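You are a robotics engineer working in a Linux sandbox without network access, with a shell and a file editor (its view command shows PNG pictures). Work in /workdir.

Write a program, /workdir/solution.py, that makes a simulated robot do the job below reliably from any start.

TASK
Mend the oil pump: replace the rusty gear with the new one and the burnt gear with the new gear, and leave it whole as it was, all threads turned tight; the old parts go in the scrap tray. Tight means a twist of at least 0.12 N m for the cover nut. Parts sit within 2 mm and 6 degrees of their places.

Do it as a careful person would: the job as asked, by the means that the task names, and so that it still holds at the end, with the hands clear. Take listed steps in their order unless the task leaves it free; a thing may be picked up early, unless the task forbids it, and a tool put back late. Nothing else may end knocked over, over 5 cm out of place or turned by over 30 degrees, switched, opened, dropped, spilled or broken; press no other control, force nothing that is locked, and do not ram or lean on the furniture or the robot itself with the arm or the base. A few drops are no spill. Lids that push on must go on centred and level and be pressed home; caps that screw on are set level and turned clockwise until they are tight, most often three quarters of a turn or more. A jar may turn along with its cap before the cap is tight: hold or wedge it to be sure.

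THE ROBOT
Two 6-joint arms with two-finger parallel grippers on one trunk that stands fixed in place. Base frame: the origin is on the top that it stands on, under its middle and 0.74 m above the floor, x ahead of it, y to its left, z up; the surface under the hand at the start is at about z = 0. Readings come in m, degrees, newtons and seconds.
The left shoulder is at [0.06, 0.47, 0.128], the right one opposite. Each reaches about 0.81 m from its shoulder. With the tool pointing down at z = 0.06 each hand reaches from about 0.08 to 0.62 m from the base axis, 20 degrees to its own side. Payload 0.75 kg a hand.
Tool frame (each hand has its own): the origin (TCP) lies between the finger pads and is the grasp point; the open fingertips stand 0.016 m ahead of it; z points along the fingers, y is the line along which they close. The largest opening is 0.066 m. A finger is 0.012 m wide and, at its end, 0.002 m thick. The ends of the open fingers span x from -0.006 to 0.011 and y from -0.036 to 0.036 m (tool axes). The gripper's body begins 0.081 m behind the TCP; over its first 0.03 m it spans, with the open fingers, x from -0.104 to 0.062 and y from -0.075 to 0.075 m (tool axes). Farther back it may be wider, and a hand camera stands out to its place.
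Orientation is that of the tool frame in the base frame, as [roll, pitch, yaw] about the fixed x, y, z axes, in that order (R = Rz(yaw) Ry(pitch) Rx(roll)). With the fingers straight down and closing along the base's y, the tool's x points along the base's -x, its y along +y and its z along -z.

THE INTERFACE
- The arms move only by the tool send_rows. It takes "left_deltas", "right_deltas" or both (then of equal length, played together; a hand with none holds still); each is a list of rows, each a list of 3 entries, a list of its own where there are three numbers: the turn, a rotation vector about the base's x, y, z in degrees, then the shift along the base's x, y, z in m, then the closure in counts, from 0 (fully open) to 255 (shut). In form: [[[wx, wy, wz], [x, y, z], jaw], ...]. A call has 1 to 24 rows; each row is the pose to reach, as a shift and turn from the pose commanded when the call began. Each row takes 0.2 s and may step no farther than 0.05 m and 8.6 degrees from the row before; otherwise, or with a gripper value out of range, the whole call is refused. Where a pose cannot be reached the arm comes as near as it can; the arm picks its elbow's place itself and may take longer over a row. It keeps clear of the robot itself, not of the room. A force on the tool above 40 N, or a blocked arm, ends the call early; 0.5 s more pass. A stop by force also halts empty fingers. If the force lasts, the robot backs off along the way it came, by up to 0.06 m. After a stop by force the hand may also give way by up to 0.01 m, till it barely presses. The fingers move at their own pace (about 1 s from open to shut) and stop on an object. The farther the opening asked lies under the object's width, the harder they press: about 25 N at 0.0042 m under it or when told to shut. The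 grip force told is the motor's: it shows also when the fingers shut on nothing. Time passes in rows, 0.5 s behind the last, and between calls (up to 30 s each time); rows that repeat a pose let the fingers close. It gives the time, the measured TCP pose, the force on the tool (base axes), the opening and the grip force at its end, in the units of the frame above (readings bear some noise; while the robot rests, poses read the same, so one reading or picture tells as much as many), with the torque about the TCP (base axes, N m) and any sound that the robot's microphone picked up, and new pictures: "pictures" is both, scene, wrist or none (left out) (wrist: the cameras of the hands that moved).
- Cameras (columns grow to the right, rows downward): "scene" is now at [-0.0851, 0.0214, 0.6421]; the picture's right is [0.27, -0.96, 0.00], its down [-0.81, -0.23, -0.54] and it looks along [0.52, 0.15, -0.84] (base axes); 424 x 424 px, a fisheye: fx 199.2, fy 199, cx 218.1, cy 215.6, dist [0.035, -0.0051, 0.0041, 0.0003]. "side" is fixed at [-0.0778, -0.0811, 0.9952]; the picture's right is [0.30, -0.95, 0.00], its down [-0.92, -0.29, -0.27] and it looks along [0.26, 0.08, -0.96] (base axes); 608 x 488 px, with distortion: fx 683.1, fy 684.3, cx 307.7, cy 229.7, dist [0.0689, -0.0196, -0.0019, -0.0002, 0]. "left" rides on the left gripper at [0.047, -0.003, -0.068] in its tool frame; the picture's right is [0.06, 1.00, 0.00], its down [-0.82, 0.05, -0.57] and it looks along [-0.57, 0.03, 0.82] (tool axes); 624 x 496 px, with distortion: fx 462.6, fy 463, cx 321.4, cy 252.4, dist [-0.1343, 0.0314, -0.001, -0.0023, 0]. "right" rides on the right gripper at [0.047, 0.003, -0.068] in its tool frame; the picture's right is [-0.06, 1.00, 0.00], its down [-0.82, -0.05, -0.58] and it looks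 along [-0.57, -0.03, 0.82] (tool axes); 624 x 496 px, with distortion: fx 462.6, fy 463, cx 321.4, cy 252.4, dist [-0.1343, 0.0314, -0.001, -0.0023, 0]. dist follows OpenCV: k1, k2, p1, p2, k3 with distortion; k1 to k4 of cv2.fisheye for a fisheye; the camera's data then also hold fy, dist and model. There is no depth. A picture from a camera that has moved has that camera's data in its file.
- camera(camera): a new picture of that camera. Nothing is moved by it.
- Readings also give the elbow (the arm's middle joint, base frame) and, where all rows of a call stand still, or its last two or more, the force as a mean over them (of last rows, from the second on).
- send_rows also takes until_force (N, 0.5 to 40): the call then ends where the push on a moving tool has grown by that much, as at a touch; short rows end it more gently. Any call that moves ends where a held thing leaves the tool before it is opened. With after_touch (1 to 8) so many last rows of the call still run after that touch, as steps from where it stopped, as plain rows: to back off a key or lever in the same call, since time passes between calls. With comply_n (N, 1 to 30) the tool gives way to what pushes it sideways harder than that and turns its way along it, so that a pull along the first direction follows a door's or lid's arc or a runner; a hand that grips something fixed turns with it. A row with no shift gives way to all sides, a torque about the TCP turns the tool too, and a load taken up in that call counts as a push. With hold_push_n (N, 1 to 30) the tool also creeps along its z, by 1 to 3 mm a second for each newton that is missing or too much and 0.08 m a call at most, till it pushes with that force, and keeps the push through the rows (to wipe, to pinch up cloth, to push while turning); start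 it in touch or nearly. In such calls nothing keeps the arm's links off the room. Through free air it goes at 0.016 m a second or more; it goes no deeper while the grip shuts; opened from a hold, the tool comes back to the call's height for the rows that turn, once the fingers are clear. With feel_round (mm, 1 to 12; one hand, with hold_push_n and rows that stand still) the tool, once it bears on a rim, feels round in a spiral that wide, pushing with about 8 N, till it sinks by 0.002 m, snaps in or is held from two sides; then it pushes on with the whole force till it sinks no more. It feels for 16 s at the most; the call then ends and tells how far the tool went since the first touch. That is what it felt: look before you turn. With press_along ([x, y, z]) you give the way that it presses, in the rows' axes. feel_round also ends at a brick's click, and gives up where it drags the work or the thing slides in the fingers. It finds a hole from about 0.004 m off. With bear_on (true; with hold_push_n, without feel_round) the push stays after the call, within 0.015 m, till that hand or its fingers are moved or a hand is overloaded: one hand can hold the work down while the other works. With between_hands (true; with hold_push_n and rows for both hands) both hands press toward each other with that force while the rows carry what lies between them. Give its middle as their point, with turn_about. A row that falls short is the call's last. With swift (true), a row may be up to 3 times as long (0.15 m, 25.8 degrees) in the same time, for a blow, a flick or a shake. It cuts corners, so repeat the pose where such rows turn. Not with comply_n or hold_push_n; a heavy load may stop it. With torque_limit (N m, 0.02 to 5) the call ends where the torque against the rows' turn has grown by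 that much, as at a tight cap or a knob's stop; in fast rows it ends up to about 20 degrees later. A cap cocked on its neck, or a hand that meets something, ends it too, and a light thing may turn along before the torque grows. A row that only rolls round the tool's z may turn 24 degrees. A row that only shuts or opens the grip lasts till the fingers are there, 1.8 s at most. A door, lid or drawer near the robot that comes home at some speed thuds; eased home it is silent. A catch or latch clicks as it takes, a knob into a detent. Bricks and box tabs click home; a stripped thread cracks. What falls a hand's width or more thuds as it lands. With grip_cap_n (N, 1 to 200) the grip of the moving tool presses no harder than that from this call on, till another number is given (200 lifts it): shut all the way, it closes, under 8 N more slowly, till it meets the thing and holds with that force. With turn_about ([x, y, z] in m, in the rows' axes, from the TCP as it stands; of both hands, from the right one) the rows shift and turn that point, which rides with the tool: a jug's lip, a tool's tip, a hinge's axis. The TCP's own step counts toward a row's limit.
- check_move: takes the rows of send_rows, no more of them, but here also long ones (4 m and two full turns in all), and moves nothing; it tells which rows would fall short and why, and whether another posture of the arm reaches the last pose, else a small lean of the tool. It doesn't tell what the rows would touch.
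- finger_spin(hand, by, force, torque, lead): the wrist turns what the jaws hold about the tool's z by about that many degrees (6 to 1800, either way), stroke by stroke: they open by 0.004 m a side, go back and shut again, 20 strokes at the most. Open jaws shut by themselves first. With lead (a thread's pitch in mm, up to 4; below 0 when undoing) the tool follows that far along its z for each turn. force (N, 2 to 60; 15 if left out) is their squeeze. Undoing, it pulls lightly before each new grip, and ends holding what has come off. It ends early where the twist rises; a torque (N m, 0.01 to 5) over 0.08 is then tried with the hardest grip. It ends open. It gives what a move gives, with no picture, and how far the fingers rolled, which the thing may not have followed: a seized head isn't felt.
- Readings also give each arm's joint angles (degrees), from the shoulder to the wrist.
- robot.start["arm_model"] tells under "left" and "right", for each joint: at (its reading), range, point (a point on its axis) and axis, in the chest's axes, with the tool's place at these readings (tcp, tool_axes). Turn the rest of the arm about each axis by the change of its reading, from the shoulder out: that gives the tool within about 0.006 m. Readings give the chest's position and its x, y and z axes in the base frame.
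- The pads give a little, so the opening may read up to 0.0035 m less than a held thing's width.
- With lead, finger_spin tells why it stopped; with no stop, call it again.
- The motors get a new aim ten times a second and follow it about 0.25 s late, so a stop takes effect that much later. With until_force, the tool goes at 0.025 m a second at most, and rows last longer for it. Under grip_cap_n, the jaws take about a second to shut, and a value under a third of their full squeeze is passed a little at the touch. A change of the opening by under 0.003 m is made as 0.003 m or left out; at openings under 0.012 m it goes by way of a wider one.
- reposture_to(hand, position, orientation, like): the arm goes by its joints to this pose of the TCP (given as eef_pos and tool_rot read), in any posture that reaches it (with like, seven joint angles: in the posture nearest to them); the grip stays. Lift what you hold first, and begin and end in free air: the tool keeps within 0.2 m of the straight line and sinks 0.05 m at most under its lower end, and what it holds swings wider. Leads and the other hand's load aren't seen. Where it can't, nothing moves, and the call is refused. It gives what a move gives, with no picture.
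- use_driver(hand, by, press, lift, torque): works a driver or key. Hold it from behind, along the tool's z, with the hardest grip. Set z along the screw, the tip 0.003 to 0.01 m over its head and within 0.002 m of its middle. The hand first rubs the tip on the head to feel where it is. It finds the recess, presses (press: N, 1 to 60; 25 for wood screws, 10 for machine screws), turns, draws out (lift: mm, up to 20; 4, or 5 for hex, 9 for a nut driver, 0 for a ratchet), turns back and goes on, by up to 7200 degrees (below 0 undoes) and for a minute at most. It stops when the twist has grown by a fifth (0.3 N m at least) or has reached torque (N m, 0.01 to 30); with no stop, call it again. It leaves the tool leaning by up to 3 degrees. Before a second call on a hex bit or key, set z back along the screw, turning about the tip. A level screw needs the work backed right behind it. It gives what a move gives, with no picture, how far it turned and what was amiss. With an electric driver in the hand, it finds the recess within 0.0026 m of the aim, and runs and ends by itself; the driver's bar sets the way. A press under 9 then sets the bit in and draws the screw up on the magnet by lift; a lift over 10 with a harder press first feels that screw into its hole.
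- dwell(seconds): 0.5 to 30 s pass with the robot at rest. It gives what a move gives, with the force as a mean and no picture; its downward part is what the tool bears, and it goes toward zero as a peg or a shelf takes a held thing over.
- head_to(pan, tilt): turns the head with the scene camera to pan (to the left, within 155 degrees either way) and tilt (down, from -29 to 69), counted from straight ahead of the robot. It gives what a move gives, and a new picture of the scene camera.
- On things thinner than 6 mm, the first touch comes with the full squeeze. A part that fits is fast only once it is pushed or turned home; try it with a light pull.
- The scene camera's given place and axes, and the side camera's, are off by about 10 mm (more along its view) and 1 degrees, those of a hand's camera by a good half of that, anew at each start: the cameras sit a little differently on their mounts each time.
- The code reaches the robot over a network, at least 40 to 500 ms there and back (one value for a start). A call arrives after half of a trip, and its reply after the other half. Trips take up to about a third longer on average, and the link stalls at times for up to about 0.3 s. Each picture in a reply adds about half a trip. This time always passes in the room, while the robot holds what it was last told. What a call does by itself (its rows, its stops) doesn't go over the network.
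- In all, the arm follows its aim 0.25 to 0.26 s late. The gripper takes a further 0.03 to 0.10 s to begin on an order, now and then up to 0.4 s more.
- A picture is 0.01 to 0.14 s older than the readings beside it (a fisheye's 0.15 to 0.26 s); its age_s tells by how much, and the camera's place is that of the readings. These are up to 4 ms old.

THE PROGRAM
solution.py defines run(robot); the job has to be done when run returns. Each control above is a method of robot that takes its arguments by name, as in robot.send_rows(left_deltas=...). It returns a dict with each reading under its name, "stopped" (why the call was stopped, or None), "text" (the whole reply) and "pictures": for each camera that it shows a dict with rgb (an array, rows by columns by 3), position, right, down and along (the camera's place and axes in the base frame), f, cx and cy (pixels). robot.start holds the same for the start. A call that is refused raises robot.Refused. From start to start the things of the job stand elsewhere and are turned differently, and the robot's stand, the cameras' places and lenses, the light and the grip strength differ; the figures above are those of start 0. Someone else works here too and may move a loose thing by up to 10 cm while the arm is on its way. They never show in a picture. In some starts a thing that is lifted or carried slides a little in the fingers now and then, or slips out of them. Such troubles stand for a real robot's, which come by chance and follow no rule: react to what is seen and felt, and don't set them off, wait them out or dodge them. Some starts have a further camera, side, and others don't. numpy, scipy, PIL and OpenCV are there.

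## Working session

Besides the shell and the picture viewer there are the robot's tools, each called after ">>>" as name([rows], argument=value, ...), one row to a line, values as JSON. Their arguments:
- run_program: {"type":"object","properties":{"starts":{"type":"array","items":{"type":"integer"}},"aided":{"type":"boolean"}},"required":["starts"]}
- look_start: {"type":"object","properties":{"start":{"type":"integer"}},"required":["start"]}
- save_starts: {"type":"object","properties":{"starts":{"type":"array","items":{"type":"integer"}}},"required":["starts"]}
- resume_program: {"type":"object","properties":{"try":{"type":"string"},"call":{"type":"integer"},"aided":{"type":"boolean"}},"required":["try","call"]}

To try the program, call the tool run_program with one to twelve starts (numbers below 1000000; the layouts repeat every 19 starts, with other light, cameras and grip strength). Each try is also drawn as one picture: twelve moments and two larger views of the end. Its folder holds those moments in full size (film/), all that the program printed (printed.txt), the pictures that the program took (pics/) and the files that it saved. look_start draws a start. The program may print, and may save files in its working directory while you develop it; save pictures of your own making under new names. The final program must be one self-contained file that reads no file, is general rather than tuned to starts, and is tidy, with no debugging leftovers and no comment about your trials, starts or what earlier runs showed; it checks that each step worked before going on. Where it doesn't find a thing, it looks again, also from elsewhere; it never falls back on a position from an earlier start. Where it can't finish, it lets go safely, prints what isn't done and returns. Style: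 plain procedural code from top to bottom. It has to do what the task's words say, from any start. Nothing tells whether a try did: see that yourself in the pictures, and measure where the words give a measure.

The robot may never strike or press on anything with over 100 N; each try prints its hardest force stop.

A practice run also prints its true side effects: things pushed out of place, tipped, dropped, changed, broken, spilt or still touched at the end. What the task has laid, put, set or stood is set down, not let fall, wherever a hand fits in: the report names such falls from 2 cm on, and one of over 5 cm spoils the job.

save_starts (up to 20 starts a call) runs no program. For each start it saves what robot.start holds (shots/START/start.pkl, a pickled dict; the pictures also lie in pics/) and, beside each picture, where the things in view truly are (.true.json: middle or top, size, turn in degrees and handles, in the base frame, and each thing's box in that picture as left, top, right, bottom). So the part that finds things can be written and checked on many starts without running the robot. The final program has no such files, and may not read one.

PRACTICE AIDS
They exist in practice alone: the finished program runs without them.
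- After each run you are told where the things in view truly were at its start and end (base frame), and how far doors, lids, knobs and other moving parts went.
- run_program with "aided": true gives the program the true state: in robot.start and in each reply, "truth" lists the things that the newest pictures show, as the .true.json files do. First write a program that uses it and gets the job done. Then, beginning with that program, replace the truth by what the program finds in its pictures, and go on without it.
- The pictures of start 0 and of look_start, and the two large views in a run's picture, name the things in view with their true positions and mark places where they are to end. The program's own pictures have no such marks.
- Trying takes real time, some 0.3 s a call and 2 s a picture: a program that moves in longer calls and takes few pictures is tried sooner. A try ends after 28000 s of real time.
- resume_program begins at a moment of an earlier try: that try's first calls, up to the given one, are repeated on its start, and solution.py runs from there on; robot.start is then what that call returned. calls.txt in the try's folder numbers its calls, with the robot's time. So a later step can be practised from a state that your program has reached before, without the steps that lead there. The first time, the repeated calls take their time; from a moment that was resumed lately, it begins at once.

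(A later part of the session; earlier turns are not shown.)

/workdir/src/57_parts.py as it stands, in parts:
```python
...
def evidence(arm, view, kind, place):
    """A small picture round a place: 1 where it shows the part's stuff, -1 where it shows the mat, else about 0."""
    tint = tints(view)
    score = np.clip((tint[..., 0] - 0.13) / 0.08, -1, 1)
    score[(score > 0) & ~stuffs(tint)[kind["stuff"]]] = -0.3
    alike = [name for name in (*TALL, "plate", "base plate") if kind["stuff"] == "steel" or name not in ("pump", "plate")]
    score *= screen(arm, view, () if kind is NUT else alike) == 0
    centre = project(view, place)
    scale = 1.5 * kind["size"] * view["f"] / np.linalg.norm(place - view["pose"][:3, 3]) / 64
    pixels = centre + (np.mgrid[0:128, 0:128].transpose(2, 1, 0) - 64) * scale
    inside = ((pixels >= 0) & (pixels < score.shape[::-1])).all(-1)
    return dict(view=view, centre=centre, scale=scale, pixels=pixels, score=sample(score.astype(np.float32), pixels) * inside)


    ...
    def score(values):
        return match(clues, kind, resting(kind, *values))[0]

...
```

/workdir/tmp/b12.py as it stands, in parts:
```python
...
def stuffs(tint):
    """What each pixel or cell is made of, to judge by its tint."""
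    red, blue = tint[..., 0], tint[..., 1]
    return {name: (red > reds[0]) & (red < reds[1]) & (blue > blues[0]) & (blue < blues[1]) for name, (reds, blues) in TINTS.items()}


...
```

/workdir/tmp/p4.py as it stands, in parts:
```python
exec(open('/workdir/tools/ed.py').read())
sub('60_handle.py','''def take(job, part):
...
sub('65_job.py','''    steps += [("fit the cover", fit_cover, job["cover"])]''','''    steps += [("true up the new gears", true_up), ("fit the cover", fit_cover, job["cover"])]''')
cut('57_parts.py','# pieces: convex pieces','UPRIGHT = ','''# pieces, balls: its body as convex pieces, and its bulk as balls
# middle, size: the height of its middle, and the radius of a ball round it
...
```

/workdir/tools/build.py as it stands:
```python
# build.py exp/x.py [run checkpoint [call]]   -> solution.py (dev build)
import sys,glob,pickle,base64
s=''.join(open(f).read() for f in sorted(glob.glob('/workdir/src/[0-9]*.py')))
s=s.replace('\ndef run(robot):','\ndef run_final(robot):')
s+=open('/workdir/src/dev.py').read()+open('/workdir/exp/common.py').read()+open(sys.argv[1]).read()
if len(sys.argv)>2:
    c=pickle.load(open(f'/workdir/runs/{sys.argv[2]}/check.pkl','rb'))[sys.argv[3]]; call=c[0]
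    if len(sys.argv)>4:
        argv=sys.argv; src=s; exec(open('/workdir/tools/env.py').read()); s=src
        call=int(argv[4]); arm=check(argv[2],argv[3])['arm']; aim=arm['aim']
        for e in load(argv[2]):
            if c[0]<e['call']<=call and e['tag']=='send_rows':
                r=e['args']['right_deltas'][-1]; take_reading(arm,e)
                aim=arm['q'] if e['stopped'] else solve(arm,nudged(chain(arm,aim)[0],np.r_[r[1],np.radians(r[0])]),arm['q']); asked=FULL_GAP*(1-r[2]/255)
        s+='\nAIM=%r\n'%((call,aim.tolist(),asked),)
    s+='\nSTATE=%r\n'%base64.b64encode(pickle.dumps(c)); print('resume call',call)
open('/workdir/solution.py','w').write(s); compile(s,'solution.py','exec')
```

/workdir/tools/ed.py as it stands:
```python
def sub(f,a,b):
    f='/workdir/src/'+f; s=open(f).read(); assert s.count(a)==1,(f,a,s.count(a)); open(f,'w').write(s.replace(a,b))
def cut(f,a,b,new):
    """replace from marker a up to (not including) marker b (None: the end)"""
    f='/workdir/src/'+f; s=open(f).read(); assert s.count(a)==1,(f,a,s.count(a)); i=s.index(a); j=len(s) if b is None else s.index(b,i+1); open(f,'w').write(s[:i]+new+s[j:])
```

```bash
cd /workdir && sed -n 1,20p src/52_map.py; sed -n 52,135p src/52_map.py; grep -n "def make_view" -A40 src/30_vision.py
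```

```text
# ---------------------------------------------------------------- a map of the bench

CELL = 3 * MM
CELLS = np.mgrid[-0.15:0.72:CELL, -0.63:0.42:CELL, 0:1][..., 0].transpose(1, 2, 0)
TALL = ("leaflet", "pump", "pole foot", "pole collar", "pole", "base", "left base")
TINTS = dict(mat=((-0.13, 0.13), (-0.1, 0.1)), steel=((0.14, 0.6), (-0.22, 0.04)), burnt=((0.14, 0.7), (0.04, 0.4)),
             rust=((0.62, 1.1), (-0.5, -0.21)), brass=((0.22, 0.85), (-2, -0.41)), wood=((0.35, 0.61), (-0.41, -0.25)),
             red=((0.8, 3), (-0.3, 0.2)))       # for each stuff, the spans of its red and its blue tint
TRAY_HALVES, TRAY_RIM, TRAY_FLOOR = np.array([85, 60]) * MM, 28 * MM, 4 * MM


def mat_colour(views):
    """The mat's red, green and blue, as shares of its green."""
    red, green, blue = np.reshape([view["smooth"][::4, ::4] for view in views], (-1, 3)).T
    teal = (red < 0.88 * green) & (blue > 0.88 * green) & (blue < 1.35 * green) & (green > 50)
    if teal.sum() < 1000:
        raise Stuck("the bench is not to be seen")
    return np.array([np.median(red[teal] / green[teal]), 1.0, np.median(blue[teal] / green[teal])])


        seen = (pixels > 1).all(-1) & (pixels < np.array(view["hidden"].shape[::-1]) - 2).all(-1)
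        seen &= ((cells - eye) @ view["pose"][:3, 2] > 0.6 * far) & (eye[2] > 0.45 * far)
        seen &= sample(screen(arm, view, TALL), pixels) == 0
        layers.append(np.where(seen[..., None], sample(tints(view), pixels), np.inf))
    layers = np.sort(layers, 0)
    count = np.isfinite(layers).sum(0)
    middle = np.take_along_axis(layers, (np.maximum(count - 1, 0) // 2)[None], 0)[0]
    made_of = stuffs(np.where(count > 0, middle, np.nan))
    mat = np.argwhere(depth_in(made_of["mat"]) > 12 * MM)
    on_mat = footprint(CELLS[tuple(mat.T)], 6 * MM) if len(mat) > 2 else count[..., 0] < 0
    return dict(made_of, seen=count[..., 0] > 0, on_mat=on_mat)


def footprint(points, margin=0.0):
    """The cells under a convex thing."""
    mask = np.zeros(CELLS.shape[:2], np.uint8)
    hull = cv2.convexHull(((points[:, :2] - CELLS[0, 0, :2]) / CELL)[:, ::-1].round().astype(np.int32))
    cv2.fillConvexPoly(mask, hull, 1)
    return depth_in(mask == 0) <= margin


def depth_in(mask):
    """For each cell, how far it lies inside the mask."""
    return cv2.distanceTransform(mask.astype(np.uint8), cv2.DIST_L2, 5) * CELL


def largest_patch(mask):
    """The pose, long side along x, and the half sides of the rectangle round a mask's largest patch."""
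    mask = cv2.morphologyEx(mask.astype(np.uint8), cv2.MORPH_OPEN, np.ones((3, 3)))
    _, labels, stats, _ = cv2.connectedComponentsWithStats(cv2.dilate(mask, np.ones((5, 5))))
    if len(stats) < 2:
        return None, np.zeros(2)
    points = CELLS[(labels == 1 + stats[1:, 4].argmax()) & (mask > 0)][:, :2]
    centre, sides, angle = cv2.minAreaRect((points / MM).astype(np.float32))
    yaw = (angle + 90 * (sides[1] > sides[0])) * DEG
    return flat_pose(centre[0] * MM, centre[1] * MM, 0, yaw), (np.sort(sides)[::-1] * MM + CELL) / 2


def block(frame, halves, height):
    return apply(frame, np.vstack([box((0, 0), *halves, z) for z in (0, height)]))


def peaks(depth, least, apart):
    """The places of a map's peaks, highest first."""
    depth, places = depth.copy(), []
    while depth.max() > least:
        top = CELLS.reshape(-1, 3)[depth.argmax()]
        near = np.linalg.norm(CELLS - top, axis=-1) < apart
        places.append(CELLS[near & (depth > 0.8 * depth.max())].mean(0))
        depth[near] = 0
    return places


def lumps(arm, made_of, kind, ignore=()):
    """Places within reach, and off the known things, where a lump like a part of this kind lies."""
    stuff = made_of[kind["stuff"]].copy()
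    for name, thing in arm["room"].items():
        if name not in ignore:
            stuff &= ~footprint(thing["points"], 3 * MM)
    span = np.hypot(*np.mgrid[-40:41, -40:41]) * CELL / kind["size"]
    surround = ((span > 1.1) & (span < 1.5)).astype(np.float32)
    alone = cv2.filter2D(stuff.astype(np.float32), -1, surround / surround.sum()) < 0.2
    in_reach = np.linalg.norm(CELLS - SHOULDER, axis=-1) < 0.66
    return peaks(depth_in(stuff) * (alone & in_reach & made_of["on_mat"]), 0.275 * kind["size"], 1.1 * kind["size"])


def brass_places(arm, views, known):
    """Places where lines of sight to brass patches meet, the best confirmed first; lines to the known places don't count."""
    lines = [(view["pose"][:3, 3], unit(rays(view, spot[:2])[0])) for view in views for spot in brass_spots(view)]
    lines = [(eye, way) for eye, way in lines
             if way[2] < -0.3 and all(np.linalg.norm(np.cross(place - eye, way)) > 11 * MM for place in known)]
    eyes, ways = np.reshape(lines, (-1, 2, 3)).transpose(1, 0, 2)
    points = np.vstack([eyes + ways * (height - eyes[:, 2:]) / ways[:, 2:] for height in np.arange(6, 76, 2) * MM])
    apart = np.linalg.norm(np.cross(points[:, None] - eyes, ways), axis=2)
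    votes = np.exp(-(apart / (4 * MM)) ** 2).sum(1) + 0.7 * (points[:, 2] < 7 * MM)
    if "leaflet" in arm["room"]:
        votes[outside(arm["room"]["leaflet"], points) < 5 * MM] = 0
    places = []
    while votes.max(initial=0) > 1.5:
        places.append(points[votes.argmax()])
        votes[(apart[:, apart[votes.argmax()] < 6 * MM] < 6 * MM).any(1)] = 0
    return [place for place in places if np.linalg.norm(place - SHOULDER) < 0.66]


47:def make_view(picture, frame=np.eye(4)):
48-    """A smoothed picture with its camera's pose, and with nothing masked."""
49-    smooth = cv2.GaussianBlur(picture["rgb"].astype(np.float32), (0, 0), 0.7)
50-    return dict(picture, pose=frame, smooth=smooth, mat=np.ones(3), hidden=np.zeros(smooth.shape[:2], np.uint8))
51-
52-
53-def look(arm):
54-    """A picture of the hand camera."""
55-    send(arm, [arm["aim"]], pictures="wrist")
56-    return place_view(arm, dict(make_view(arm["reply"]["pictures"][arm["hand"]]), q=arm["q"], gap=arm["gap"]))
57-
58-
59-def place_view(arm, view):
60-    """A view of the hand camera with its true pose, the mat's colour and the fingers masked."""
61-    tool = tool_at(arm, view["q"])
62-    view = dict(view, tool=tool, pose=tool @ arm["mount"], mat=np.float32(arm["mat"]), hidden=np.zeros_like(view["hidden"]))
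63-    for side in (-1, 1):
64-        tip, heel, inner, outer = finger_corners(view["gap"], side)
65-        bend = tip + 1.3 * (outer - tip)
66-        corners = project(view, apply(view["tool"], [bend, tip, heel, inner]))
67-        edge = corners[0, 0] + 700 * side
68-        low = corners[2] + 3 * (corners[3] - corners[2])
69-        outline = np.vstack([[edge, corners[0, 1] - 45], corners[:3], low, [edge, low[1]]]).astype(np.int32)
70-        cv2.fillPoly(view["hidden"], [outline], 1)
71-        cv2.polylines(view["hidden"], [outline], True, 1, 12)
72-    return view
73-
74-
75-def cover_up(view, mask, points, margin=4):
76-    """Adds the outline of a convex thing to a mask."""
77-    hull = cv2.convexHull(project(view, points).astype(np.int32))
78-    cv2.fillConvexPoly(mask, hull, 1)
79-    if margin:
80-        cv2.polylines(mask, [hull], True, 1, 2 * margin)
81-    return mask
82-
83-
84-def in_sight(view, points, mask):
85-    pixels = project(view, points)
86-    seen = ((pixels > 4) & (pixels < np.array(mask.shape[::-1]) - 5)).all(1)
87-    column, row = pixels[seen].round().astype(int).T
```

```bash
cd /workdir && python - <<'EOF'
exec(open('/workdir/tools/ed.py').read())
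sub('57_parts.py','''    score[(score > 0) & ~stuffs(tint)[kind["stuff"]]] = -0.3
''','''    glare = view["smooth"][..., 0] > 245
    score[(score > 0) & ~stuffs(tint)[kind["stuff"]] & ~glare] = -0.3
''')
sub('57_parts.py','1 where it shows the part\'s stuff, -1','1 where it shows the part\'s stuff or glare, -1')
EOF
python tools/build.py exp/pinch.py 042_start15 s2
```

```text
resume call 177
```

>>> resume_program(try="042_start15", call=177, aided=true)

```text
start 15: the program ran to its end; ended at 1065 s after 654 calls; force stops 0; side effects: none; picture: runs/056_start15/film.png
truly, at the start (base frame, m): new gear middle [0.084, -0.224, 0.026], turned 117.0 degrees; new gear middle [0.231, -0.153, 0.026], turned 126.0 degrees; pump cover middle [0.136, -0.07, 0.061], turned -90.0 degrees; cover nut middle [0.1, -0.023, 0.063], turned -90.0 degrees; cover nut middle [0.1, -0.117, 0.063], turned -90.0 degrees; cover nut middle [0.172, -0.07, 0.063], turned -90.0 degrees; scrap tray top [0.072, 0.192, 0.004], turned -64.0 degrees; gear rack middle [0.195, -0.29, 0.01], turned -90.0 degrees; spanner middle [0.4, -0.47, 0.004], turned -30.0 degrees; leaflet middle [0.401, -0.03, 0.133], turned -94.0 degrees
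truly, at the end (base frame, m): new gear middle [0.084, -0.224, 0.026], turned 117.0 degrees; new gear middle [0.231, -0.153, 0.026], turned 126.0 degrees; pump cover middle [0.136, -0.07, 0.061], turned -90.0 degrees; cover nut middle [0.1, -0.117, 0.063], turned -90.0 degrees; cover nut middle [0.172, -0.07, 0.063], turned -90.0 degrees; scrap tray top [0.072, 0.192, 0.004], turned -64.0 degrees; spanner middle [0.4, -0.47, 0.004], turned -30.0 degrees; gear rack middle [0.195, -0.29, 0.01], turned -90.0 degrees; scrap tray middle [0.072, 0.192, 0.014], turned -64.0 degrees
5] yaw 160.1 tilt 19.8 gap 16.6 25.100 F [0.0, 1.3, -0.4] Mz 0.090 N
[400|223] AUDIT ---- toppled over
[423|246] gripped nut 1 tip [ 0.3 -164.88 3.62] yaw 160.0 tilt 39.8 gap 16.6 24.800 F [-2.5, 2.1, -0.7] Mz -0.070 N
[449|272] set down nut 1 [ 21. -162. 0.] tilt 100 lean 38.684 height -0.337
[465|288] AUDIT located nut 1 at [ 22.48 -159.23 7.91] err [-1.3 1.3 0.1] tilt 99/100
[485|308] gripped nut 1 tip [ 14.76 -162.94 5.27] yaw -160.2 tilt 20.2 gap 16.6 24.400 F [0.0, 0.0, 0.3] Mz -0.010 
[509|332] set down nut 1 [ 21. -162. 0.] tilt 40 lean -39.077 height -1.035
[518|341] AUDIT located nut 1 at [ 10.97 -162.03 5.73] err [-0.8 1. 1.3] tilt 0/0
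[531|354] gripped nut 1 tip [ 11.17 -162.43 5.51] yaw 154.1 tilt 0.3 gap 13.0 24.900 F [-0.4, 2.1, 0.4] Mz 0.020 No
[533|356] AUDIT held nut 1 at [ 12.58 -161.51 35.68] err [-1.4 0.5 0.3] tilt 1/0
[536|359] AUDIT held nut 1 at [ 21.07 -164.86 65.59] err [-0.9 0.9 0.4] tilt 1/1
[559|382] set down nut 1 [ 21. -162. 0.] tilt 0 lean -0.732 height -0.984
[568|391] AUDIT located nut 1 at [ 19.28 -158.18 6.34] err [-0.1 1.2 0.7] tilt 0/0
[585|408] gripped nut 1 tip [ 21.02 -156.79 5.91] yaw 39.9 tilt 38.2 gap 13.0 25.100 F [-1.4, 2.0, 0.6] Mz -0.150 N
[600|423] AUDIT ---- toppled 45
[615|438] AUDIT located nut 1 at [ -5.01 -167.24 6.45] err [-0.8 1.1 1.5] tilt 97/100
[629|452] gripped nut 1 tip [ -2.72 -166.89 0.8 ] yaw 30.2 tilt 0.4 gap 12.6 25.000 F [0.1, 0.0, 0.4] Mz 0.000 None
[654|477] set down nut 1 [ 21. -162. 0.] tilt 100 lean -0.584 height -2.683
[671|494] AUDIT located nut 1 at [ 24.64 -156.23 7.91] err [-0.5 1.3 0.1] tilt 99/100
[681|504] gripped nut 1 tip [ 23.63 -150.71 3.43] yaw 96.1 tilt 9.9 gap 15.1 25.400 F [-0.4, -0.2, 0.4] Mz -0.010 N
[707|530] set down nut 1 [ 21. -162. 0.] tilt 100 lean 9.190 height -1.740
[724|547] AUDIT located nut 1 at [ 19.26 -160.03 8.01] err [-1.1 1. -0. ] tilt 98/100
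[743|566] gripped nut 1 tip [ 21.36 -162.21 1.51] yaw 161.0 tilt 19.9 gap 16.6 25.600 F [-1.9, 2.0, 0.6] Mz -0.030 
[768|591] set down nut 1 [ 21. -162. 0.] tilt 40 lean 37.819 height 0.042
[777|600] AUDIT located nut 1 at [ 8.52 -162.02 6.05] err [-0.3 1. 0.9] tilt 0/0
[796|619] gripped nut 1 tip [ 9.72 -165.38 5.45] yaw 167.4 tilt 0.7 gap 13.0 24.200 F [0.6, -1.7, 0.4] Mz -0.030 No
[798|621] AUDIT held nut 1 at [ 8.37 -167.11 34.95] err [-0.1 1. 1.1] tilt 0/1
[801|624] AUDIT held nut 1 at [ 22.51 -162.77 66.39] err [-0.3 0.8 0.6] tilt 1/1
[825|648] set down nut 1 [ 21. -162. 0.] tilt 0 lean -0.827 height -1.392
```

```bash
cd /workdir && python tools/final.py && cp solution.py final_1300.py && wc solution.py
```

```text
unused top-level: []
flat_pose unused  undefined  shadows {'z'}
finger_shape unused {'eye'} undefined  shadows 
plate_edges unused  undefined  shadows {'z'}
cover_edges unused  undefined  shadows {'z'}
cover_shape unused  undefined  shadows {'z'}
gear_shape unused {'eye'} undefined  shadows 
leaflet_shape unused {'eye'} undefined  shadows 
block unused  undefined  shadows {'z'}
tuck unused  undefined  shadows {'z'}
note_pump_bulk unused  undefined  shadows {'z'}
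whole_gear_shape unused  undefined  shadows {'piece', 'z'}
match unused  undefined  shadows {'piece'}
measure_hold unused  undefined  shadows {'z'}
recover unused  undefined  shadows {'z'}
lines 2179 longest 139
  2179  13673 103584 solution.py
```

>>> run_program(starts=[409,600,601,602,603,604,605,606,607,608,609,610])

```text
start 409: the program ran to its end; ended at 1981 s after 1446 calls; force stops 0; side effects: none; picture: runs/057_start409/film.png
truly, at the start (base frame, m): new gear middle [0.063, -0.12, 0.026], turned 162.0 degrees; new gear middle [0.467, -0.298, 0.026], turned 169.0 degrees; pump cover middle [0.236, -0.07, 0.061], turned -90.0 degrees; cover nut middle [0.2, -0.023, 0.063], turned -90.0 degrees; cover nut middle [0.2, -0.117, 0.063], turned -90.0 degrees; cover nut middle [0.272, -0.07, 0.063], turned -90.0 degrees; scrap tray top [0.278, 0.182, 0.004], turned -104.0 degrees; gear rack middle [0.295, -0.29, 0.01], turned -90.0 degrees; leaflet middle [0.508, -0.017, 0.133], turned -94.0 degrees; scrap tray middle [0.278, 0.182, 0.014], turned -104.0 degrees; spanner middle [0.5, -0.47, 0.004], turned -30.0 degrees
truly, at the end (base frame, m): new gear middle [0.23, -0.052, 0.042], turned -164.0 degrees; new gear middle [0.23, -0.088, 0.042], turned -143.0 degrees; pump cover middle [0.236, -0.069, 0.061], turned -90.0 degrees; cover nut middle [0.2, -0.023, 0.063], turned 26.0 degrees; cover nut middle [0.2, -0.117, 0.063], turned 87.0 degrees; cover nut middle [0.272, -0.07, 0.063], turned 23.0 degrees; rusty gear middle [0.293, 0.227, 0.027], turned -139.0 degrees; burnt gear middle [0.269, 0.151, 0.027], turned -33.0 degrees; scrap tray top [0.278, 0.182, 0.004], turned -104.0 degrees; gear rack middle [0.295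, -0.29, 0.01], turned -90.0 degrees; spanner middle [0.5, -0.47, 0.004], turned -30.0 degrees; scrap tray middle [0.278, 0.182, 0.014], turned -104.0 degrees
Trouble: stopped in row 2 (right hand): the held thing left the tool; the commanded pose is now the measured one.
Trouble: stopped in row 5 (right hand): the held thing left the tool; the commanded pose is now the measured one.
The pump is mended.

start 600: the program ran to its end; ended at 1543 s after 1189 calls; force stops 0; side effects: none; picture: runs/057_start600/film.png
truly, at the start (base frame, m): new gear middle [0.362, -0.227, 0.026], turned -136.0 degrees; new gear middle [0.171, -0.221, 0.026], turned 123.0 degrees; pump cover middle [0.186, -0.02, 0.061], turned -90.0 degrees; cover nut middle [0.15, 0.027, 0.063], turned -90.0 degrees; cover nut middle [0.15, -0.067, 0.063], turned -90.0 degrees; cover nut middle [0.222, -0.02, 0.063], turned -90.0 degrees; scrap tray top [0.092, 0.22, 0.004], turned -68.0 degrees; leaflet middle [0.383, 0.07, 0.133], turned -84.0 degrees; gear rack middle [0.245, -0.24, 0.01], turned -90.0 degrees; scrap tray middle [0.092, 0.22, 0.014], turned -68.0 degrees; spanner middle [0.45, -0.42, 0.004], turned -30.0 degrees
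truly, at the end (base frame, m): new gear middle [0.18, -0.002, 0.042], turned 55.0 degrees; new gear middle [0.18, -0.038, 0.042], turned 142.0 degrees; pump cover middle [0.187, -0.019, 0.061], turned -90.0 degrees; cover nut middle [0.15, 0.027, 0.063], turned -97.0 degrees; cover nut middle [0.15, -0.067, 0.063], turned 26.0 degrees; cover nut middle [0.222, -0.02, 0.063], turned -91.0 degrees; rusty gear middle [0.076, 0.267, 0.027], turned -107.0 degrees; burnt gear middle [0.102, 0.194, 0.027], turned -27.0 degrees; scrap tray top [0.092, 0.22, 0.004], turned -68.0 degrees; spanner middle [0.45, -0.42, 0.004], turned -30.0 degrees; gear rack middle [0.245, -0.24, 0.01], turned -90.0 degrees; scrap tray middle [0.092, 0.22, 0.014], turned -68.0 degrees; leaflet middle [0.383, 0.07, 0.133], turned -84.0 degrees
Trouble: the fingers are not on the nut 3.
The pump is mended.

start 601: the program ran to its end; ended at 1542 s after 1169 calls; force stops 0; side effects: none; picture: runs/057_start601/film.png
truly, at the start (base frame, m): new gear middle [0.226, -0.318, 0.023], turned 83.0 degrees; new gear middle [0.104, -0.035, 0.026], turned -123.0 degrees; pump cover middle [0.236, -0.02, 0.061], turned -90.0 degrees; cover nut middle [0.2, 0.027, 0.063], turned -90.0 degrees; cover nut middle [0.2, -0.067, 0.063], turned -90.0 degrees; cover nut middle [0.272, -0.02, 0.063], turned -90.0 degrees; scrap tray top [0.142, 0.17, 0.004], turned -73.0 degrees; leaflet middle [0.472, 0.101, 0.133], turned -82.0 degrees; gear rack middle [0.295, -0.262, 0.01], turned -106.0 degrees; scrap tray middle [0.142, 0.17, 0.014], turned -73.0 degrees; spanner middle [0.5, -0.42, 0.004], turned -30.0 degrees
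truly, at the end (base frame, m): new gear middle [0.23, -0.002, 0.042], turned 161.0 degrees; new gear middle [0.23, -0.038, 0.042], turned -71.0 degrees; pump cover middle [0.236, -0.02, 0.061], turned -90.0 degrees; cover nut middle [0.2, 0.027, 0.063], turned 29.0 degrees; cover nut middle [0.2, -0.067, 0.063], turned 28.0 degrees; cover nut middle [0.272, -0.02, 0.063], turned 88.0 degrees; rusty gear middle [0.135, 0.213, 0.027], turned -126.0 degrees; burnt gear middle [0.146, 0.144, 0.027], turned -68.0 degrees; scrap tray top [0.142, 0.17, 0.004], turned -73.0 degrees; gear rack middle [0.295, -0.262, 0.01], turned -106.0 degrees; spanner middle [0.5, -0.42, 0.004], turned -30.0 degrees; scrap tray middle [0.142, 0.17, 0.014], turned -73.0 degrees
Trouble: the fingers shut to 0.0 mm instead of on the nut 1.
The pump is mended.

start 602: the program ran to its end; ended at 1584 s after 1012 calls; force stops 0; side effects: none; picture: runs/057_start602/film.png
truly, at the start (base frame, m): new gear middle [0.162, -0.172, 0.026], turned -114.0 degrees; new gear middle [0.11, -0.321, 0.026], turned 19.0 degrees; pump cover middle [0.186, -0.07, 0.061], turned -90.0 degrees; cover nut middle [0.15, -0.023, 0.063], turned -90.0 degrees; cover nut middle [0.15, -0.117, 0.063], turned -90.0 degrees; cover nut middle [0.222, -0.07, 0.063], turned -90.0 degrees; scrap tray top [0.06, 0.172, 0.004], turned -69.0 degrees; leaflet middle [0.448, -0.141, 0.133], turned -98.0 degrees; gear rack middle [0.245, -0.29, 0.01], turned -90.0 degrees; spanner middle [0.45, -0.47, 0.004], turned -30.0 degrees; scrap tray middle [0.06, 0.172, 0.014], turned -69.0 degrees
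truly, at the end (base frame, m): new gear middle [0.18, -0.051, 0.042], turned -89.0 degrees; new gear middle [0.18, -0.088, 0.042], turned -1.0 degrees; pump cover middle [0.186, -0.069, 0.061], turned -90.0 degrees; cover nut middle [0.15, -0.023, 0.063], turned -154.0 degrees; cover nut middle [0.15, -0.117, 0.063], turned -154.0 degrees; cover nut middle [0.222, -0.07, 0.063], turned 24.0 degrees; rusty gear middle [0.044, 0.207, 0.027], turned -104.0 degrees; burnt gear middle [0.084, 0.144, 0.027], turned -18.0 degrees; scrap tray top [0.06, 0.172, 0.004], turned -69.0 degrees; gear rack middle [0.245, -0.29, 0.01], turned -90.0 degrees; spanner middle [0.45, -0.47, 0.004], turned -30.0 degrees; leaflet middle [0.448, -0.141, 0.133], turned -98.0 degrees; scrap tray middle [0.06, 0.172, 0.014], turned -69.0 degrees
The pump is mended.

start 603: the program ran to its end; ended at 1555 s after 1169 calls; force stops 0; side effects: none; picture: runs/057_start603/film.png
truly, at the start (base frame, m): new gear middle [0.108, -0.198, 0.02], turned -102.0 degrees; new gear middle [0.338, -0.268, 0.026], turned -116.0 degrees; pump cover middle [0.236, -0.07, 0.061], turned -90.0 degrees; cover nut middle [0.2, -0.023, 0.063], turned -90.0 degrees; cover nut middle [0.2, -0.117, 0.063], turned -90.0 degrees; cover nut middle [0.272, -0.07, 0.063], turned -90.0 degrees; scrap tray top [0.274, 0.179, 0.004], turned -63.0 degrees; leaflet middle [0.5, -0.056, 0.133], turned -92.0 degrees; scrap tray middle [0.274, 0.179, 0.014], turned -63.0 degrees; gear rack middle [0.168, -0.282, 0.01], turned -99.0 degrees; spanner middle [0.5, -0.47, 0.004], turned -30.0 degrees
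truly, at the end (base frame, m): new gear middle [0.23, -0.088, 0.042], turned -37.0 degrees; new gear middle [0.23, -0.051, 0.042], turned 160.0 degrees; pump cover middle [0.236, -0.069, 0.061], turned -90.0 degrees; cover nut middle [0.2, -0.023, 0.063], turned 28.0 degrees; cover nut middle [0.2, -0.117, 0.063], turned -98.0 degrees; cover nut middle [0.272, -0.07, 0.063], turned 25.0 degrees; rusty gear middle [0.255, 0.211, 0.027], turned -155.0 degrees; burnt gear middle [0.292, 0.158, 0.027], turned -79.0 degrees; scrap tray top [0.274, 0.179, 0.004], turned -63.0 degrees; gear rack middle [0.168, -0.282, 0.01], turned -99.0 degrees; spanner middle [0.5, -0.47, 0.004], turned -30.0 degrees; scrap tray middle [0.274, 0.179, 0.014], turned -63.0 degrees
The pump is mended.

start 604: the program ran to its end; ended at 1816 s after 1071 calls; force stops 0; side effects: none; picture: runs/057_start604/film.png
truly, at the start (base frame, m): new gear middle [0.083, -0.224, 0.026], turned 117.0 degrees; new gear middle [0.231, -0.154, 0.026], turned 126.0 degrees; pump cover middle [0.136, -0.07, 0.061], turned -90.0 degrees; cover nut middle [0.1, -0.023, 0.063], turned -90.0 degrees; cover nut middle [0.1, -0.117, 0.063], turned -90.0 degrees; cover nut middle [0.172, -0.07, 0.063], turned -90.0 degrees; scrap tray top [0.072, 0.192, 0.004], turned -64.0 degrees; gear rack middle [0.195, -0.29, 0.01], turned -90.0 degrees; leaflet middle [0.401, -0.03, 0.133], turned -94.0 degrees; spanner middle [0.4, -0.47, 0.004], turned -30.0 degrees
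truly, at the end (base frame, m): new gear middle [0.13, -0.088, 0.042], turned 72.0 degrees; new gear middle [0.13, -0.051, 0.042], turned -166.0 degrees; pump cover middle [0.136, -0.069, 0.061], turned -90.0 degrees; cover nut middle [0.1, -0.023, 0.063], turned -153.0 degrees; cover nut middle [0.1, -0.117, 0.063], turned -35.0 degrees; cover nut middle [0.172, -0.07, 0.063], turned 87.0 degrees; rusty gear middle [0.063, 0.234, 0.027], turned -121.0 degrees; burnt gear middle [0.089, 0.168, 0.027], turned -18.0 degrees; scrap tray top [0.072, 0.192, 0.004], turned -64.0 degrees; spanner middle [0.4, -0.47, 0.004], turned -30.0 degrees; gear rack middle [0.195, -0.29, 0.01], turned -90.0 degrees; scrap tray middle [0.072, 0.192, 0.014], turned -64.0 degrees
Trouble: the cover has moved.
Trouble: there is no room to fit the cover.
The pump is mended.

start 605: the program ran to its end; ended at 1983 s after 1064 calls; force stops 0; side effects: none; picture: runs/057_start605/film.png
truly, at the start (base frame, m): new gear middle [0.098, -0.092, 0.026], turned -19.0 degrees; new gear middle [0.148, -0.243, 0.026], turned -134.0 degrees; pump cover middle [0.186, -0.07, 0.061], turned -90.0 degrees; cover nut middle [0.15, -0.023, 0.063], turned -90.0 degrees; cover nut middle [0.15, -0.117, 0.063], turned -90.0 degrees; cover nut middle [0.222, -0.07, 0.063], turned -90.0 degrees; scrap tray top [0.202, 0.145, 0.004], turned -120.0 degrees; leaflet middle [0.449, -0.06, 0.133], turned -96.0 degrees; scrap tray middle [0.202, 0.145, 0.014], turned -120.0 degrees; gear rack middle [0.245, -0.29, 0.01], turned -90.0 degrees; spanner middle [0.45, -0.47, 0.004], turned -30.0 degrees
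truly, at the end (base frame, m): new gear middle [0.18, -0.051, 0.042], turned 91.0 degrees; new gear middle [0.18, -0.088, 0.042], turned -109.0 degrees; pump cover middle [0.185, -0.07, 0.061], turned -90.0 degrees; cover nut middle [0.15, -0.023, 0.063], turned 85.0 degrees; cover nut middle [0.15, -0.117, 0.063], turned 24.0 degrees; cover nut middle [0.222, -0.07, 0.063], turned -35.0 degrees; rusty gear middle [0.225, 0.188, 0.027], turned -133.0 degrees; burnt gear middle [0.179, 0.126, 0.027], turned -35.0 degrees; scrap tray top [0.202, 0.145, 0.004], turned -120.0 degrees; gear rack middle [0.245, -0.29, 0.01], turned -90.0 degrees; spanner middle [0.45, -0.47, 0.004], turned -30.0 degrees; scrap tray middle [0.202, 0.145, 0.014], turned -120.0 degrees
The pump is mended.

start 606: the program ran to its end; ended at 1615 s after 993 calls; force stops 0; side effects: none; picture: runs/057_start606/film.png
truly, at the start (base frame, m): new gear middle [0.062, -0.271, 0.026], turned -154.0 degrees; new gear middle [0.273, -0.177, 0.026], turned 63.0 degrees; pump cover middle [0.186, -0.07, 0.061], turned -90.0 degrees; cover nut middle [0.15, -0.023, 0.063], turned -90.0 degrees; cover nut middle [0.15, -0.117, 0.063], turned -90.0 degrees; cover nut middle [0.222, -0.07, 0.063], turned -90.0 degrees; scrap tray top [0.214, 0.208, 0.004], turned -119.0 degrees; spanner middle [0.45, -0.47, 0.004], turned -30.0 degrees; gear rack middle [0.245, -0.29, 0.01], turned -90.0 degrees; leaflet middle [0.44, -0.066, 0.133], turned -95.0 degrees; scrap tray middle [0.214, 0.208, 0.014], turned -119.0 degrees
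truly, at the end (base frame, m): new gear middle [0.18, -0.088, 0.042], turned -180.0 degrees; new gear middle [0.18, -0.052, 0.042], turned 89.0 degrees; pump cover middle [0.186, -0.069, 0.061], turned -90.0 degrees; cover nut middle [0.15, -0.023, 0.063], turned 28.0 degrees; cover nut middle [0.15, -0.117, 0.063], turned 24.0 degrees; cover nut middle [0.222, -0.07, 0.063], turned 25.0 degrees; rusty gear middle [0.233, 0.251, 0.027], turned -131.0 degrees; burnt gear middle [0.195, 0.184, 0.027], turned -39.0 degrees; scrap tray top [0.214, 0.208, 0.004], turned -119.0 degrees; gear rack middle [0.245, -0.29, 0.01], turned -90.0 degrees; spanner middle [0.45, -0.47, 0.004], turned -30.0 degrees; scrap tray middle [0.214, 0.208, 0.014], turned -119.0 degrees
The pump is mended.

start 607: the program ran to its end; ended at 1822 s after 1078 calls; force stops 0; side effects: none; picture: runs/057_start607/film.png
truly, at the start (base frame, m): new gear middle [0.244, -0.268, 0.026], turned -101.0 degrees; new gear middle [0.406, -0.335, 0.026], turned -35.0 degrees; pump cover middle [0.286, -0.02, 0.061], turned -90.0 degrees; cover nut middle [0.25, 0.027, 0.063], turned -90.0 degrees; cover nut middle [0.25, -0.067, 0.063], turned -90.0 degrees; cover nut middle [0.322, -0.02, 0.063], turned -90.0 degrees; scrap tray top [0.237, 0.205, 0.004], turned -69.0 degrees; gear rack middle [0.345, -0.24, 0.01], turned -90.0 degrees; scrap tray middle [0.237, 0.205, 0.014], turned -69.0 degrees; leaflet middle [0.523, -0.061, 0.133], turned -100.0 degrees; spanner middle [0.55, -0.42, 0.004], turned -30.0 degrees
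truly, at the end (base frame, m): new gear middle [0.28, -0.001, 0.042], turned 162.0 degrees; pump cover middle [0.285, -0.019, 0.061], turned -90.0 degrees; cover nut middle [0.25, 0.027, 0.063], turned 27.0 degrees; cover nut middle [0.25, -0.067, 0.063], turned -92.0 degrees; cover nut middle [0.322, -0.02, 0.063], turned -152.0 degrees; rusty gear middle [0.228, 0.255, 0.027], turned -140.0 degrees; burnt gear middle [0.251, 0.18, 0.027], turned -72.0 degrees; scrap tray top [0.237, 0.205, 0.004], turned -69.0 degrees; gear rack middle [0.345, -0.24, 0.01], turned -90.0 degrees; scrap tray middle [0.237, 0.205, 0.014], turned -69.0 degrees; spanner middle [0.55, -0.42, 0.004], turned -30.0 degrees
Trouble: stopped in row 3 (right hand): the held thing left the tool; the commanded pose is now the measured one.
The pump is mended.

start 608: the program ran to its end; ended at 1716 s after 1254 calls; force stops 0; side effects: none; picture: runs/057_start608/film.png
truly, at the start (base frame, m): new gear middle [0.151, -0.031, 0.026], turned 170.0 degrees; new gear middle [0.433, -0.228, 0.02], turned 92.0 degrees; pump cover middle [0.286, -0.02, 0.061], turned -90.0 degrees; cover nut middle [0.25, 0.027, 0.063], turned -90.0 degrees; cover nut middle [0.25, -0.067, 0.063], turned -90.0 degrees; cover nut middle [0.322, -0.02, 0.063], turned -90.0 degrees; scrap tray top [0.248, 0.192, 0.004], turned -53.0 degrees; gear rack middle [0.344, -0.24, 0.01], turned -90.0 degrees; leaflet middle [0.513, 0.06, 0.133], turned -95.0 degrees; scrap tray middle [0.248, 0.192, 0.014], turned -53.0 degrees; spanner middle [0.55, -0.42, 0.004], turned -30.0 degrees
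truly, at the end (base frame, m): new gear middle [0.28, -0.038, 0.042], turned 143.0 degrees; new gear middle [0.28, -0.002, 0.042], turned 125.0 degrees; pump cover middle [0.286, -0.019, 0.061], turned -90.0 degrees; cover nut middle [0.25, 0.027, 0.063], turned -48.0 degrees; cover nut middle [0.25, -0.067, 0.063], turned 84.0 degrees; cover nut middle [0.322, -0.02, 0.063], turned 29.0 degrees; rusty gear middle [0.224, 0.225, 0.027], turned -153.0 degrees; burnt gear middle [0.268, 0.175, 0.027], turned -78.0 degrees; scrap tray top [0.248, 0.192, 0.004], turned -53.0 degrees; gear rack middle [0.344, -0.24, 0.01], turned -90.0 degrees; scrap tray middle [0.248, 0.192, 0.014], turned -53.0 degrees; spanner middle [0.55, -0.42, 0.004], turned -30.0 degrees
The pump is mended.

start 609: the program ran to its end; ended at 1812 s after 1490 calls; force stops 0; side effects: none; picture: runs/057_start609/film.png
truly, at the start (base frame, m): new gear middle [0.148, -0.071, 0.026], turned -86.0 degrees; new gear middle [0.155, -0.153, 0.026], turned 172.0 degrees; pump cover middle [0.236, 0.03, 0.061], turned -90.0 degrees; cover nut middle [0.2, 0.077, 0.063], turned -90.0 degrees; cover nut middle [0.2, -0.017, 0.063], turned -90.0 degrees; cover nut middle [0.272, 0.03, 0.063], turned -90.0 degrees; scrap tray top [0.157, 0.25, 0.004], turned -117.0 degrees; leaflet middle [0.495, -0.024, 0.133], turned -88.0 degrees; gear rack middle [0.295, -0.19, 0.01], turned -90.0 degrees; scrap tray middle [0.157, 0.25, 0.014], turned -117.0 degrees; spanner middle [0.5, -0.37, 0.004], turned -30.0 degrees
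truly, at the end (base frame, m): new gear middle [0.23, 0.012, 0.042], turned -108.0 degrees; new gear middle [0.23, 0.049, 0.042], turned -125.0 degrees; pump cover middle [0.236, 0.031, 0.061], turned -90.0 degrees; cover nut middle [0.2, 0.077, 0.063], turned 148.0 degrees; cover nut middle [0.2, -0.017, 0.063], turned 25.0 degrees; cover nut middle [0.272, 0.03, 0.063], turned -153.0 degrees; rusty gear middle [0.173, 0.282, 0.027], turned -166.0 degrees; burnt gear middle [0.139, 0.227, 0.027], turned -62.0 degrees; scrap tray top [0.157, 0.25, 0.004], turned -118.0 degrees; scrap tray middle [0.157, 0.25, 0.014], turned -118.0 degrees; spanner middle [0.5, -0.37, 0.004], turned -30.0 degrees; gear rack middle [0.295, -0.19, 0.01], turned -90.0 degrees
Trouble: the nut 3 slipped out of the fingers.
The pump is mended.

start 610: the program ran to its end; ended at 1659 s after 1223 calls; force stops 0; side effects: none; picture: runs/057_start610/film.png
truly, at the start (base frame, m): new gear middle [0.267, -0.372, 0.026], turned -173.0 degrees; new gear middle [0.379, -0.22, 0.026], turned -47.0 degrees; pump cover middle [0.236, -0.02, 0.061], turned -90.0 degrees; cover nut middle [0.2, 0.027, 0.063], turned -90.0 degrees; cover nut middle [0.2, -0.067, 0.063], turned -90.0 degrees; cover nut middle [0.272, -0.02, 0.063], turned -90.0 degrees; scrap tray top [0.193, 0.185, 0.004], turned -69.0 degrees; leaflet middle [0.483, 0.081, 0.133], turned -91.0 degrees; scrap tray middle [0.193, 0.185, 0.014], turned -69.0 degrees; gear rack middle [0.295, -0.24, 0.01], turned -90.0 degrees; spanner middle [0.5, -0.42, 0.004], turned -30.0 degrees
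truly, at the end (base frame, m): new gear middle [0.23, -0.002, 0.042], turned 125.0 degrees; new gear middle [0.23, -0.038, 0.042], turned 2.0 degrees; pump cover middle [0.236, -0.02, 0.061], turned -90.0 degrees; cover nut middle [0.2, 0.027, 0.063], turned -89.0 degrees; cover nut middle [0.2, -0.067, 0.063], turned -94.0 degrees; cover nut middle [0.272, -0.02, 0.063], turned 27.0 degrees; rusty gear middle [0.188, 0.228, 0.027], turned -149.0 degrees; burnt gear middle [0.203, 0.162, 0.027], turned -72.0 degrees; scrap tray top [0.193, 0.185, 0.004], turned -69.0 degrees; gear rack middle [0.295, -0.24, 0.01], turned -90.0 degrees; spanner middle [0.5, -0.42, 0.004], turned -30.0 degrees; scrap tray middle [0.193, 0.185, 0.014], turned -69.0 degrees
Trouble: stopped in row 2 (right hand): the held thing left the tool; the commanded pose is now the measured one.
The pump is mended.
```

```bash
cd /workdir; cat tools/pm.py tools/ends.py; ls runs/057_start607 runs/057_start607/pics | head -12; ls runs/057_start607/pics/*.png | wc -l; head -5 runs/057_start608/calls.txt | cut -c1-250; ls exp
```

```text
import sys,cv2,glob,os,numpy as np
run,a,b=sys.argv[1],int(sys.argv[2]),int(sys.argv[3]); cols=int(sys.argv[4]) if len(sys.argv)>4 else 4; sc=float(sys.argv[5]) if len(sys.argv)>5 else 0.5
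fs=sorted((int(os.path.basename(f).split('_')[0]),f) for f in glob.glob(f'/workdir/runs/{run}/pics/*_right.png'))
ims=[]
for n,f in fs:
    if a<=n<=b:
        im=cv2.resize(cv2.imread(f),None,fx=sc,fy=sc,interpolation=cv2.INTER_AREA); cv2.putText(im,str(n),(4,16),0,0.55,(0,255,255),2); ims.append(im)
while len(ims)%cols: ims.append(np.zeros_like(ims[0]))
cv2.imwrite('/workdir/tmp/a.png',np.vstack([np.hstack(ims[i:i+cols]) for i in range(0,len(ims),cols)]))
import sys,cv2,glob,os,numpy as np
ims=[]
for d in sorted(glob.glob(f'/workdir/runs/{sys.argv[1]}_start*')):
    if not os.path.exists(d+'/film.png'): continue
    im=cv2.imread(d+'/film.png')[720:960,150:490]; im=cv2.resize(im,None,fx=1.3,fy=1.3,interpolation=cv2.INTER_CUBIC)
    f=sorted(glob.glob(d+'/film/*.png'))[-1]; s=cv2.imread(f); h,w=s.shape[:2]
    s=cv2.resize(s[int(h*.33):int(h*.88),int(w*.12):int(w*.9)],(im.shape[1],im.shape[0]),interpolation=cv2.INTER_CUBIC)
    cv2.putText(s,os.path.basename(d),(4,16),0,0.55,(0,255,255),2); ims.append(s)
while len(ims)%3: ims.append(np.zeros_like(ims[0]))
cv2.imwrite('/workdir/tmp/a.png',np.vstack([np.hstack(ims[i:i+3]) for i in range(0,len(ims),3)]))
runs/057_start607:
calls.txt
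film
film.png
pics
printed.txt
solution.py

runs/057_start607/pics:
000_left.json
000_left.png
000_right.json
89
1 1.2 s reposture_to
2 4.0 s send_rows
3 5.2 s reposture_to
4 8.3 s send_rows
5 9.4 s head_to
bank.py
common.py
e1.py
e10.py
e2.py
e3.py
e4.py
e5.py
e6.py
e7.py
e8.py
e9.py
full.py
pinch.py
probe.py
t1.py
t2.py
```

```bash
cd /workdir && for s in 607 608 600 601 604; do echo $s; ls runs/057_start$s/pics/*_right.png | xargs -n1 basename | cut -d_ -f1 | sort -n | tr '\n' ' '; echo; done; cat runs/057_start608/pics/$(ls runs/057_start608/pics | grep right.json | tail -1) | head -30 | tr -d '\n ' | cut -c1-400; echo; cat exp/probe.py
```

```text
607
000 009 013 016 020 024 027 031 035 040 043 047 051 054 058 062 065 069 073 076 080 084 188 296 405 456 486 489 517 536 539 542 545 549 553 560 565 594 597 625 641 644 647 651 654 659 668 672 711 714 717 721 724 727 730 733 737 742 752 755 759 773 777 804 807 810 813 817 830 835 846 858 868 926 929 933 946 950 962 1030 1033 1038 1047 1051 1081 
608
000 009 012 016 019 023 026 030 033 038 042 045 049 052 056 059 063 066 070 073 077 080 180 289 426 484 514 517 550 567 570 574 577 580 584 589 594 638 641 645 649 654 693 696 700 706 712 745 748 773 793 796 800 803 806 810 823 828 861 864 867 870 873 876 895 898 901 904 907 910 914 922 927 966 969 972 975 979 990 994 1021 1116 1119 1123 1141 1145 1158 1221 1224 1228 1235 1240 1262 
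600
000 009 012 016 019 023 026 030 033 038 042 045 049 052 056 059 063 066 070 073 077 080 181 286 403 462 493 496 528 548 551 554 557 560 564 577 583 607 610 640 661 664 667 670 673 677 687 691 745 748 751 754 757 761 765 768 772 780 785 822 825 828 831 836 846 850 861 942 945 949 961 966 986 1067 1070 1074 1084 1088 1106 1169 1172 
601
000 009 012 016 019 023 026 030 033 038 042 045 049 052 056 059 063 066 069 073 077 080 159 266 382 439 468 471 505 524 527 530 533 536 539 544 548 556 585 588 592 600 606 643 647 671 688 692 695 698 701 705 714 719 745 748 751 754 757 760 764 767 771 776 780 803 807 810 813 817 838 841 844 847 850 853 857 860 863 866 870 873 876 879 882 886 889 892 896 903 907 920 995 998 1002 1014 1018 1047 1050 1054 1061 1065 1078 1139 1142 1146 1153 1157 1179 
604
000 009 013 016 020 024 027 031 034 039 043 046 050 054 058 063 067 070 074 078 081 085 089 092 096 179 277 368 423 455 458 486 504 507 511 514 517 521 536 542 569 573 600 619 622 625 628 631 635 645 649 678 682 685 688 691 694 716 719 722 725 729 732 736 741 745 748 752 758 767 776 806 809 813 819 823 848 851 854 857 861 869 874 885 941 945 949 954 958 972 1032 1035 1039 1048 1052 1079 
{"position":[0.2697,-0.0127,0.1812],"right":[-0.8892,-0.4575,-0.0097],"down":[-0.3825,0.7314,0.5646],"along":[-0.2512,0.5057,-0.8254],"f":462.6,"cx":321.4,"cy":252.4,"fy":463.0,"dist":[-0.1343,0.0314,-0.001,-0.0023,0],"model":"radial","age_s":0.047}

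def main(robot):
    arm, left = make_arm(robot, "right"), make_arm(robot, "left")
    tuck(left); take_reading(arm, left["reply"]); tuck(arm)
    rng = np.random.default_rng(1); out = []
    origin = chain(arm, arm['aim'])[0]
    while len(out) < 900:
        if len(out) < 600:
            b = rng.uniform(-15, 115) * DEG; p = SHOULDER + rng.uniform(0.09, 0.24) * heading(b) + rng.uniform(0.015, 0.17) * Z
        else:
            p = np.r_[rng.uniform(-0.08, 0.16), rng.uniform(-0.22, 0.1), rng.uniform(0.015, 0.22)]; b = np.arctan2(*(p - SHOULDER)[1::-1])
        goal = hand_pose(p, b + rng.uniform(-165, 165) * DEG, rng.uniform(-40, 40) * DEG * (rng.random() < 0.7))
        q = joints_for(arm, goal)
        if q is None or clearances(arm, q, 0.028, NO_LOAD).min() < -0.004: continue
        if len(out) >= 600 and clearances(arm, q, 0.028, NO_LOAD)[1:4].min() > 0.05: continue
        via = [polar_pose(min(b / DEG, 70) if len(out) >= 600 else b / DEG, 0.3, 0.2)]
        qv = joints_for(arm, via[0]); half = qv.copy(); half[5] = q[5] / 2; full = qv.copy(); full[5] = q[5]
        rows = []
        for f in (via[0], tool_at(arm, half), tool_at(arm, full), goal):
            c = difference(f, origin); rows.append([np.degrees(c[3:]).tolist(), c[:3].tolist(), 147])
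        try: r = robot._r.check_move(right_deltas=rows)
        except robot.Refused as e: r = dict(text='REFUSED ' + str(e))
        if len(out) < 3: print({k: v for k, v in r.items() if k != 'pictures'})
        out.append((goal, q, r['text']))
    pickle.dump(out, open('probe.pkl', 'wb'))
```

```bash
cd /workdir && python tools/pm.py 057_start607 714 777 4 0.45 && cp tmp/a.png tmp/b.png && python tools/pm.py 057_start600 1067 1172 4 0.45 && cp tmp/a.png tmp/c.png && python tools/pm.py 057_start601 803 907 5 0.36
```

```text
(no output)
```

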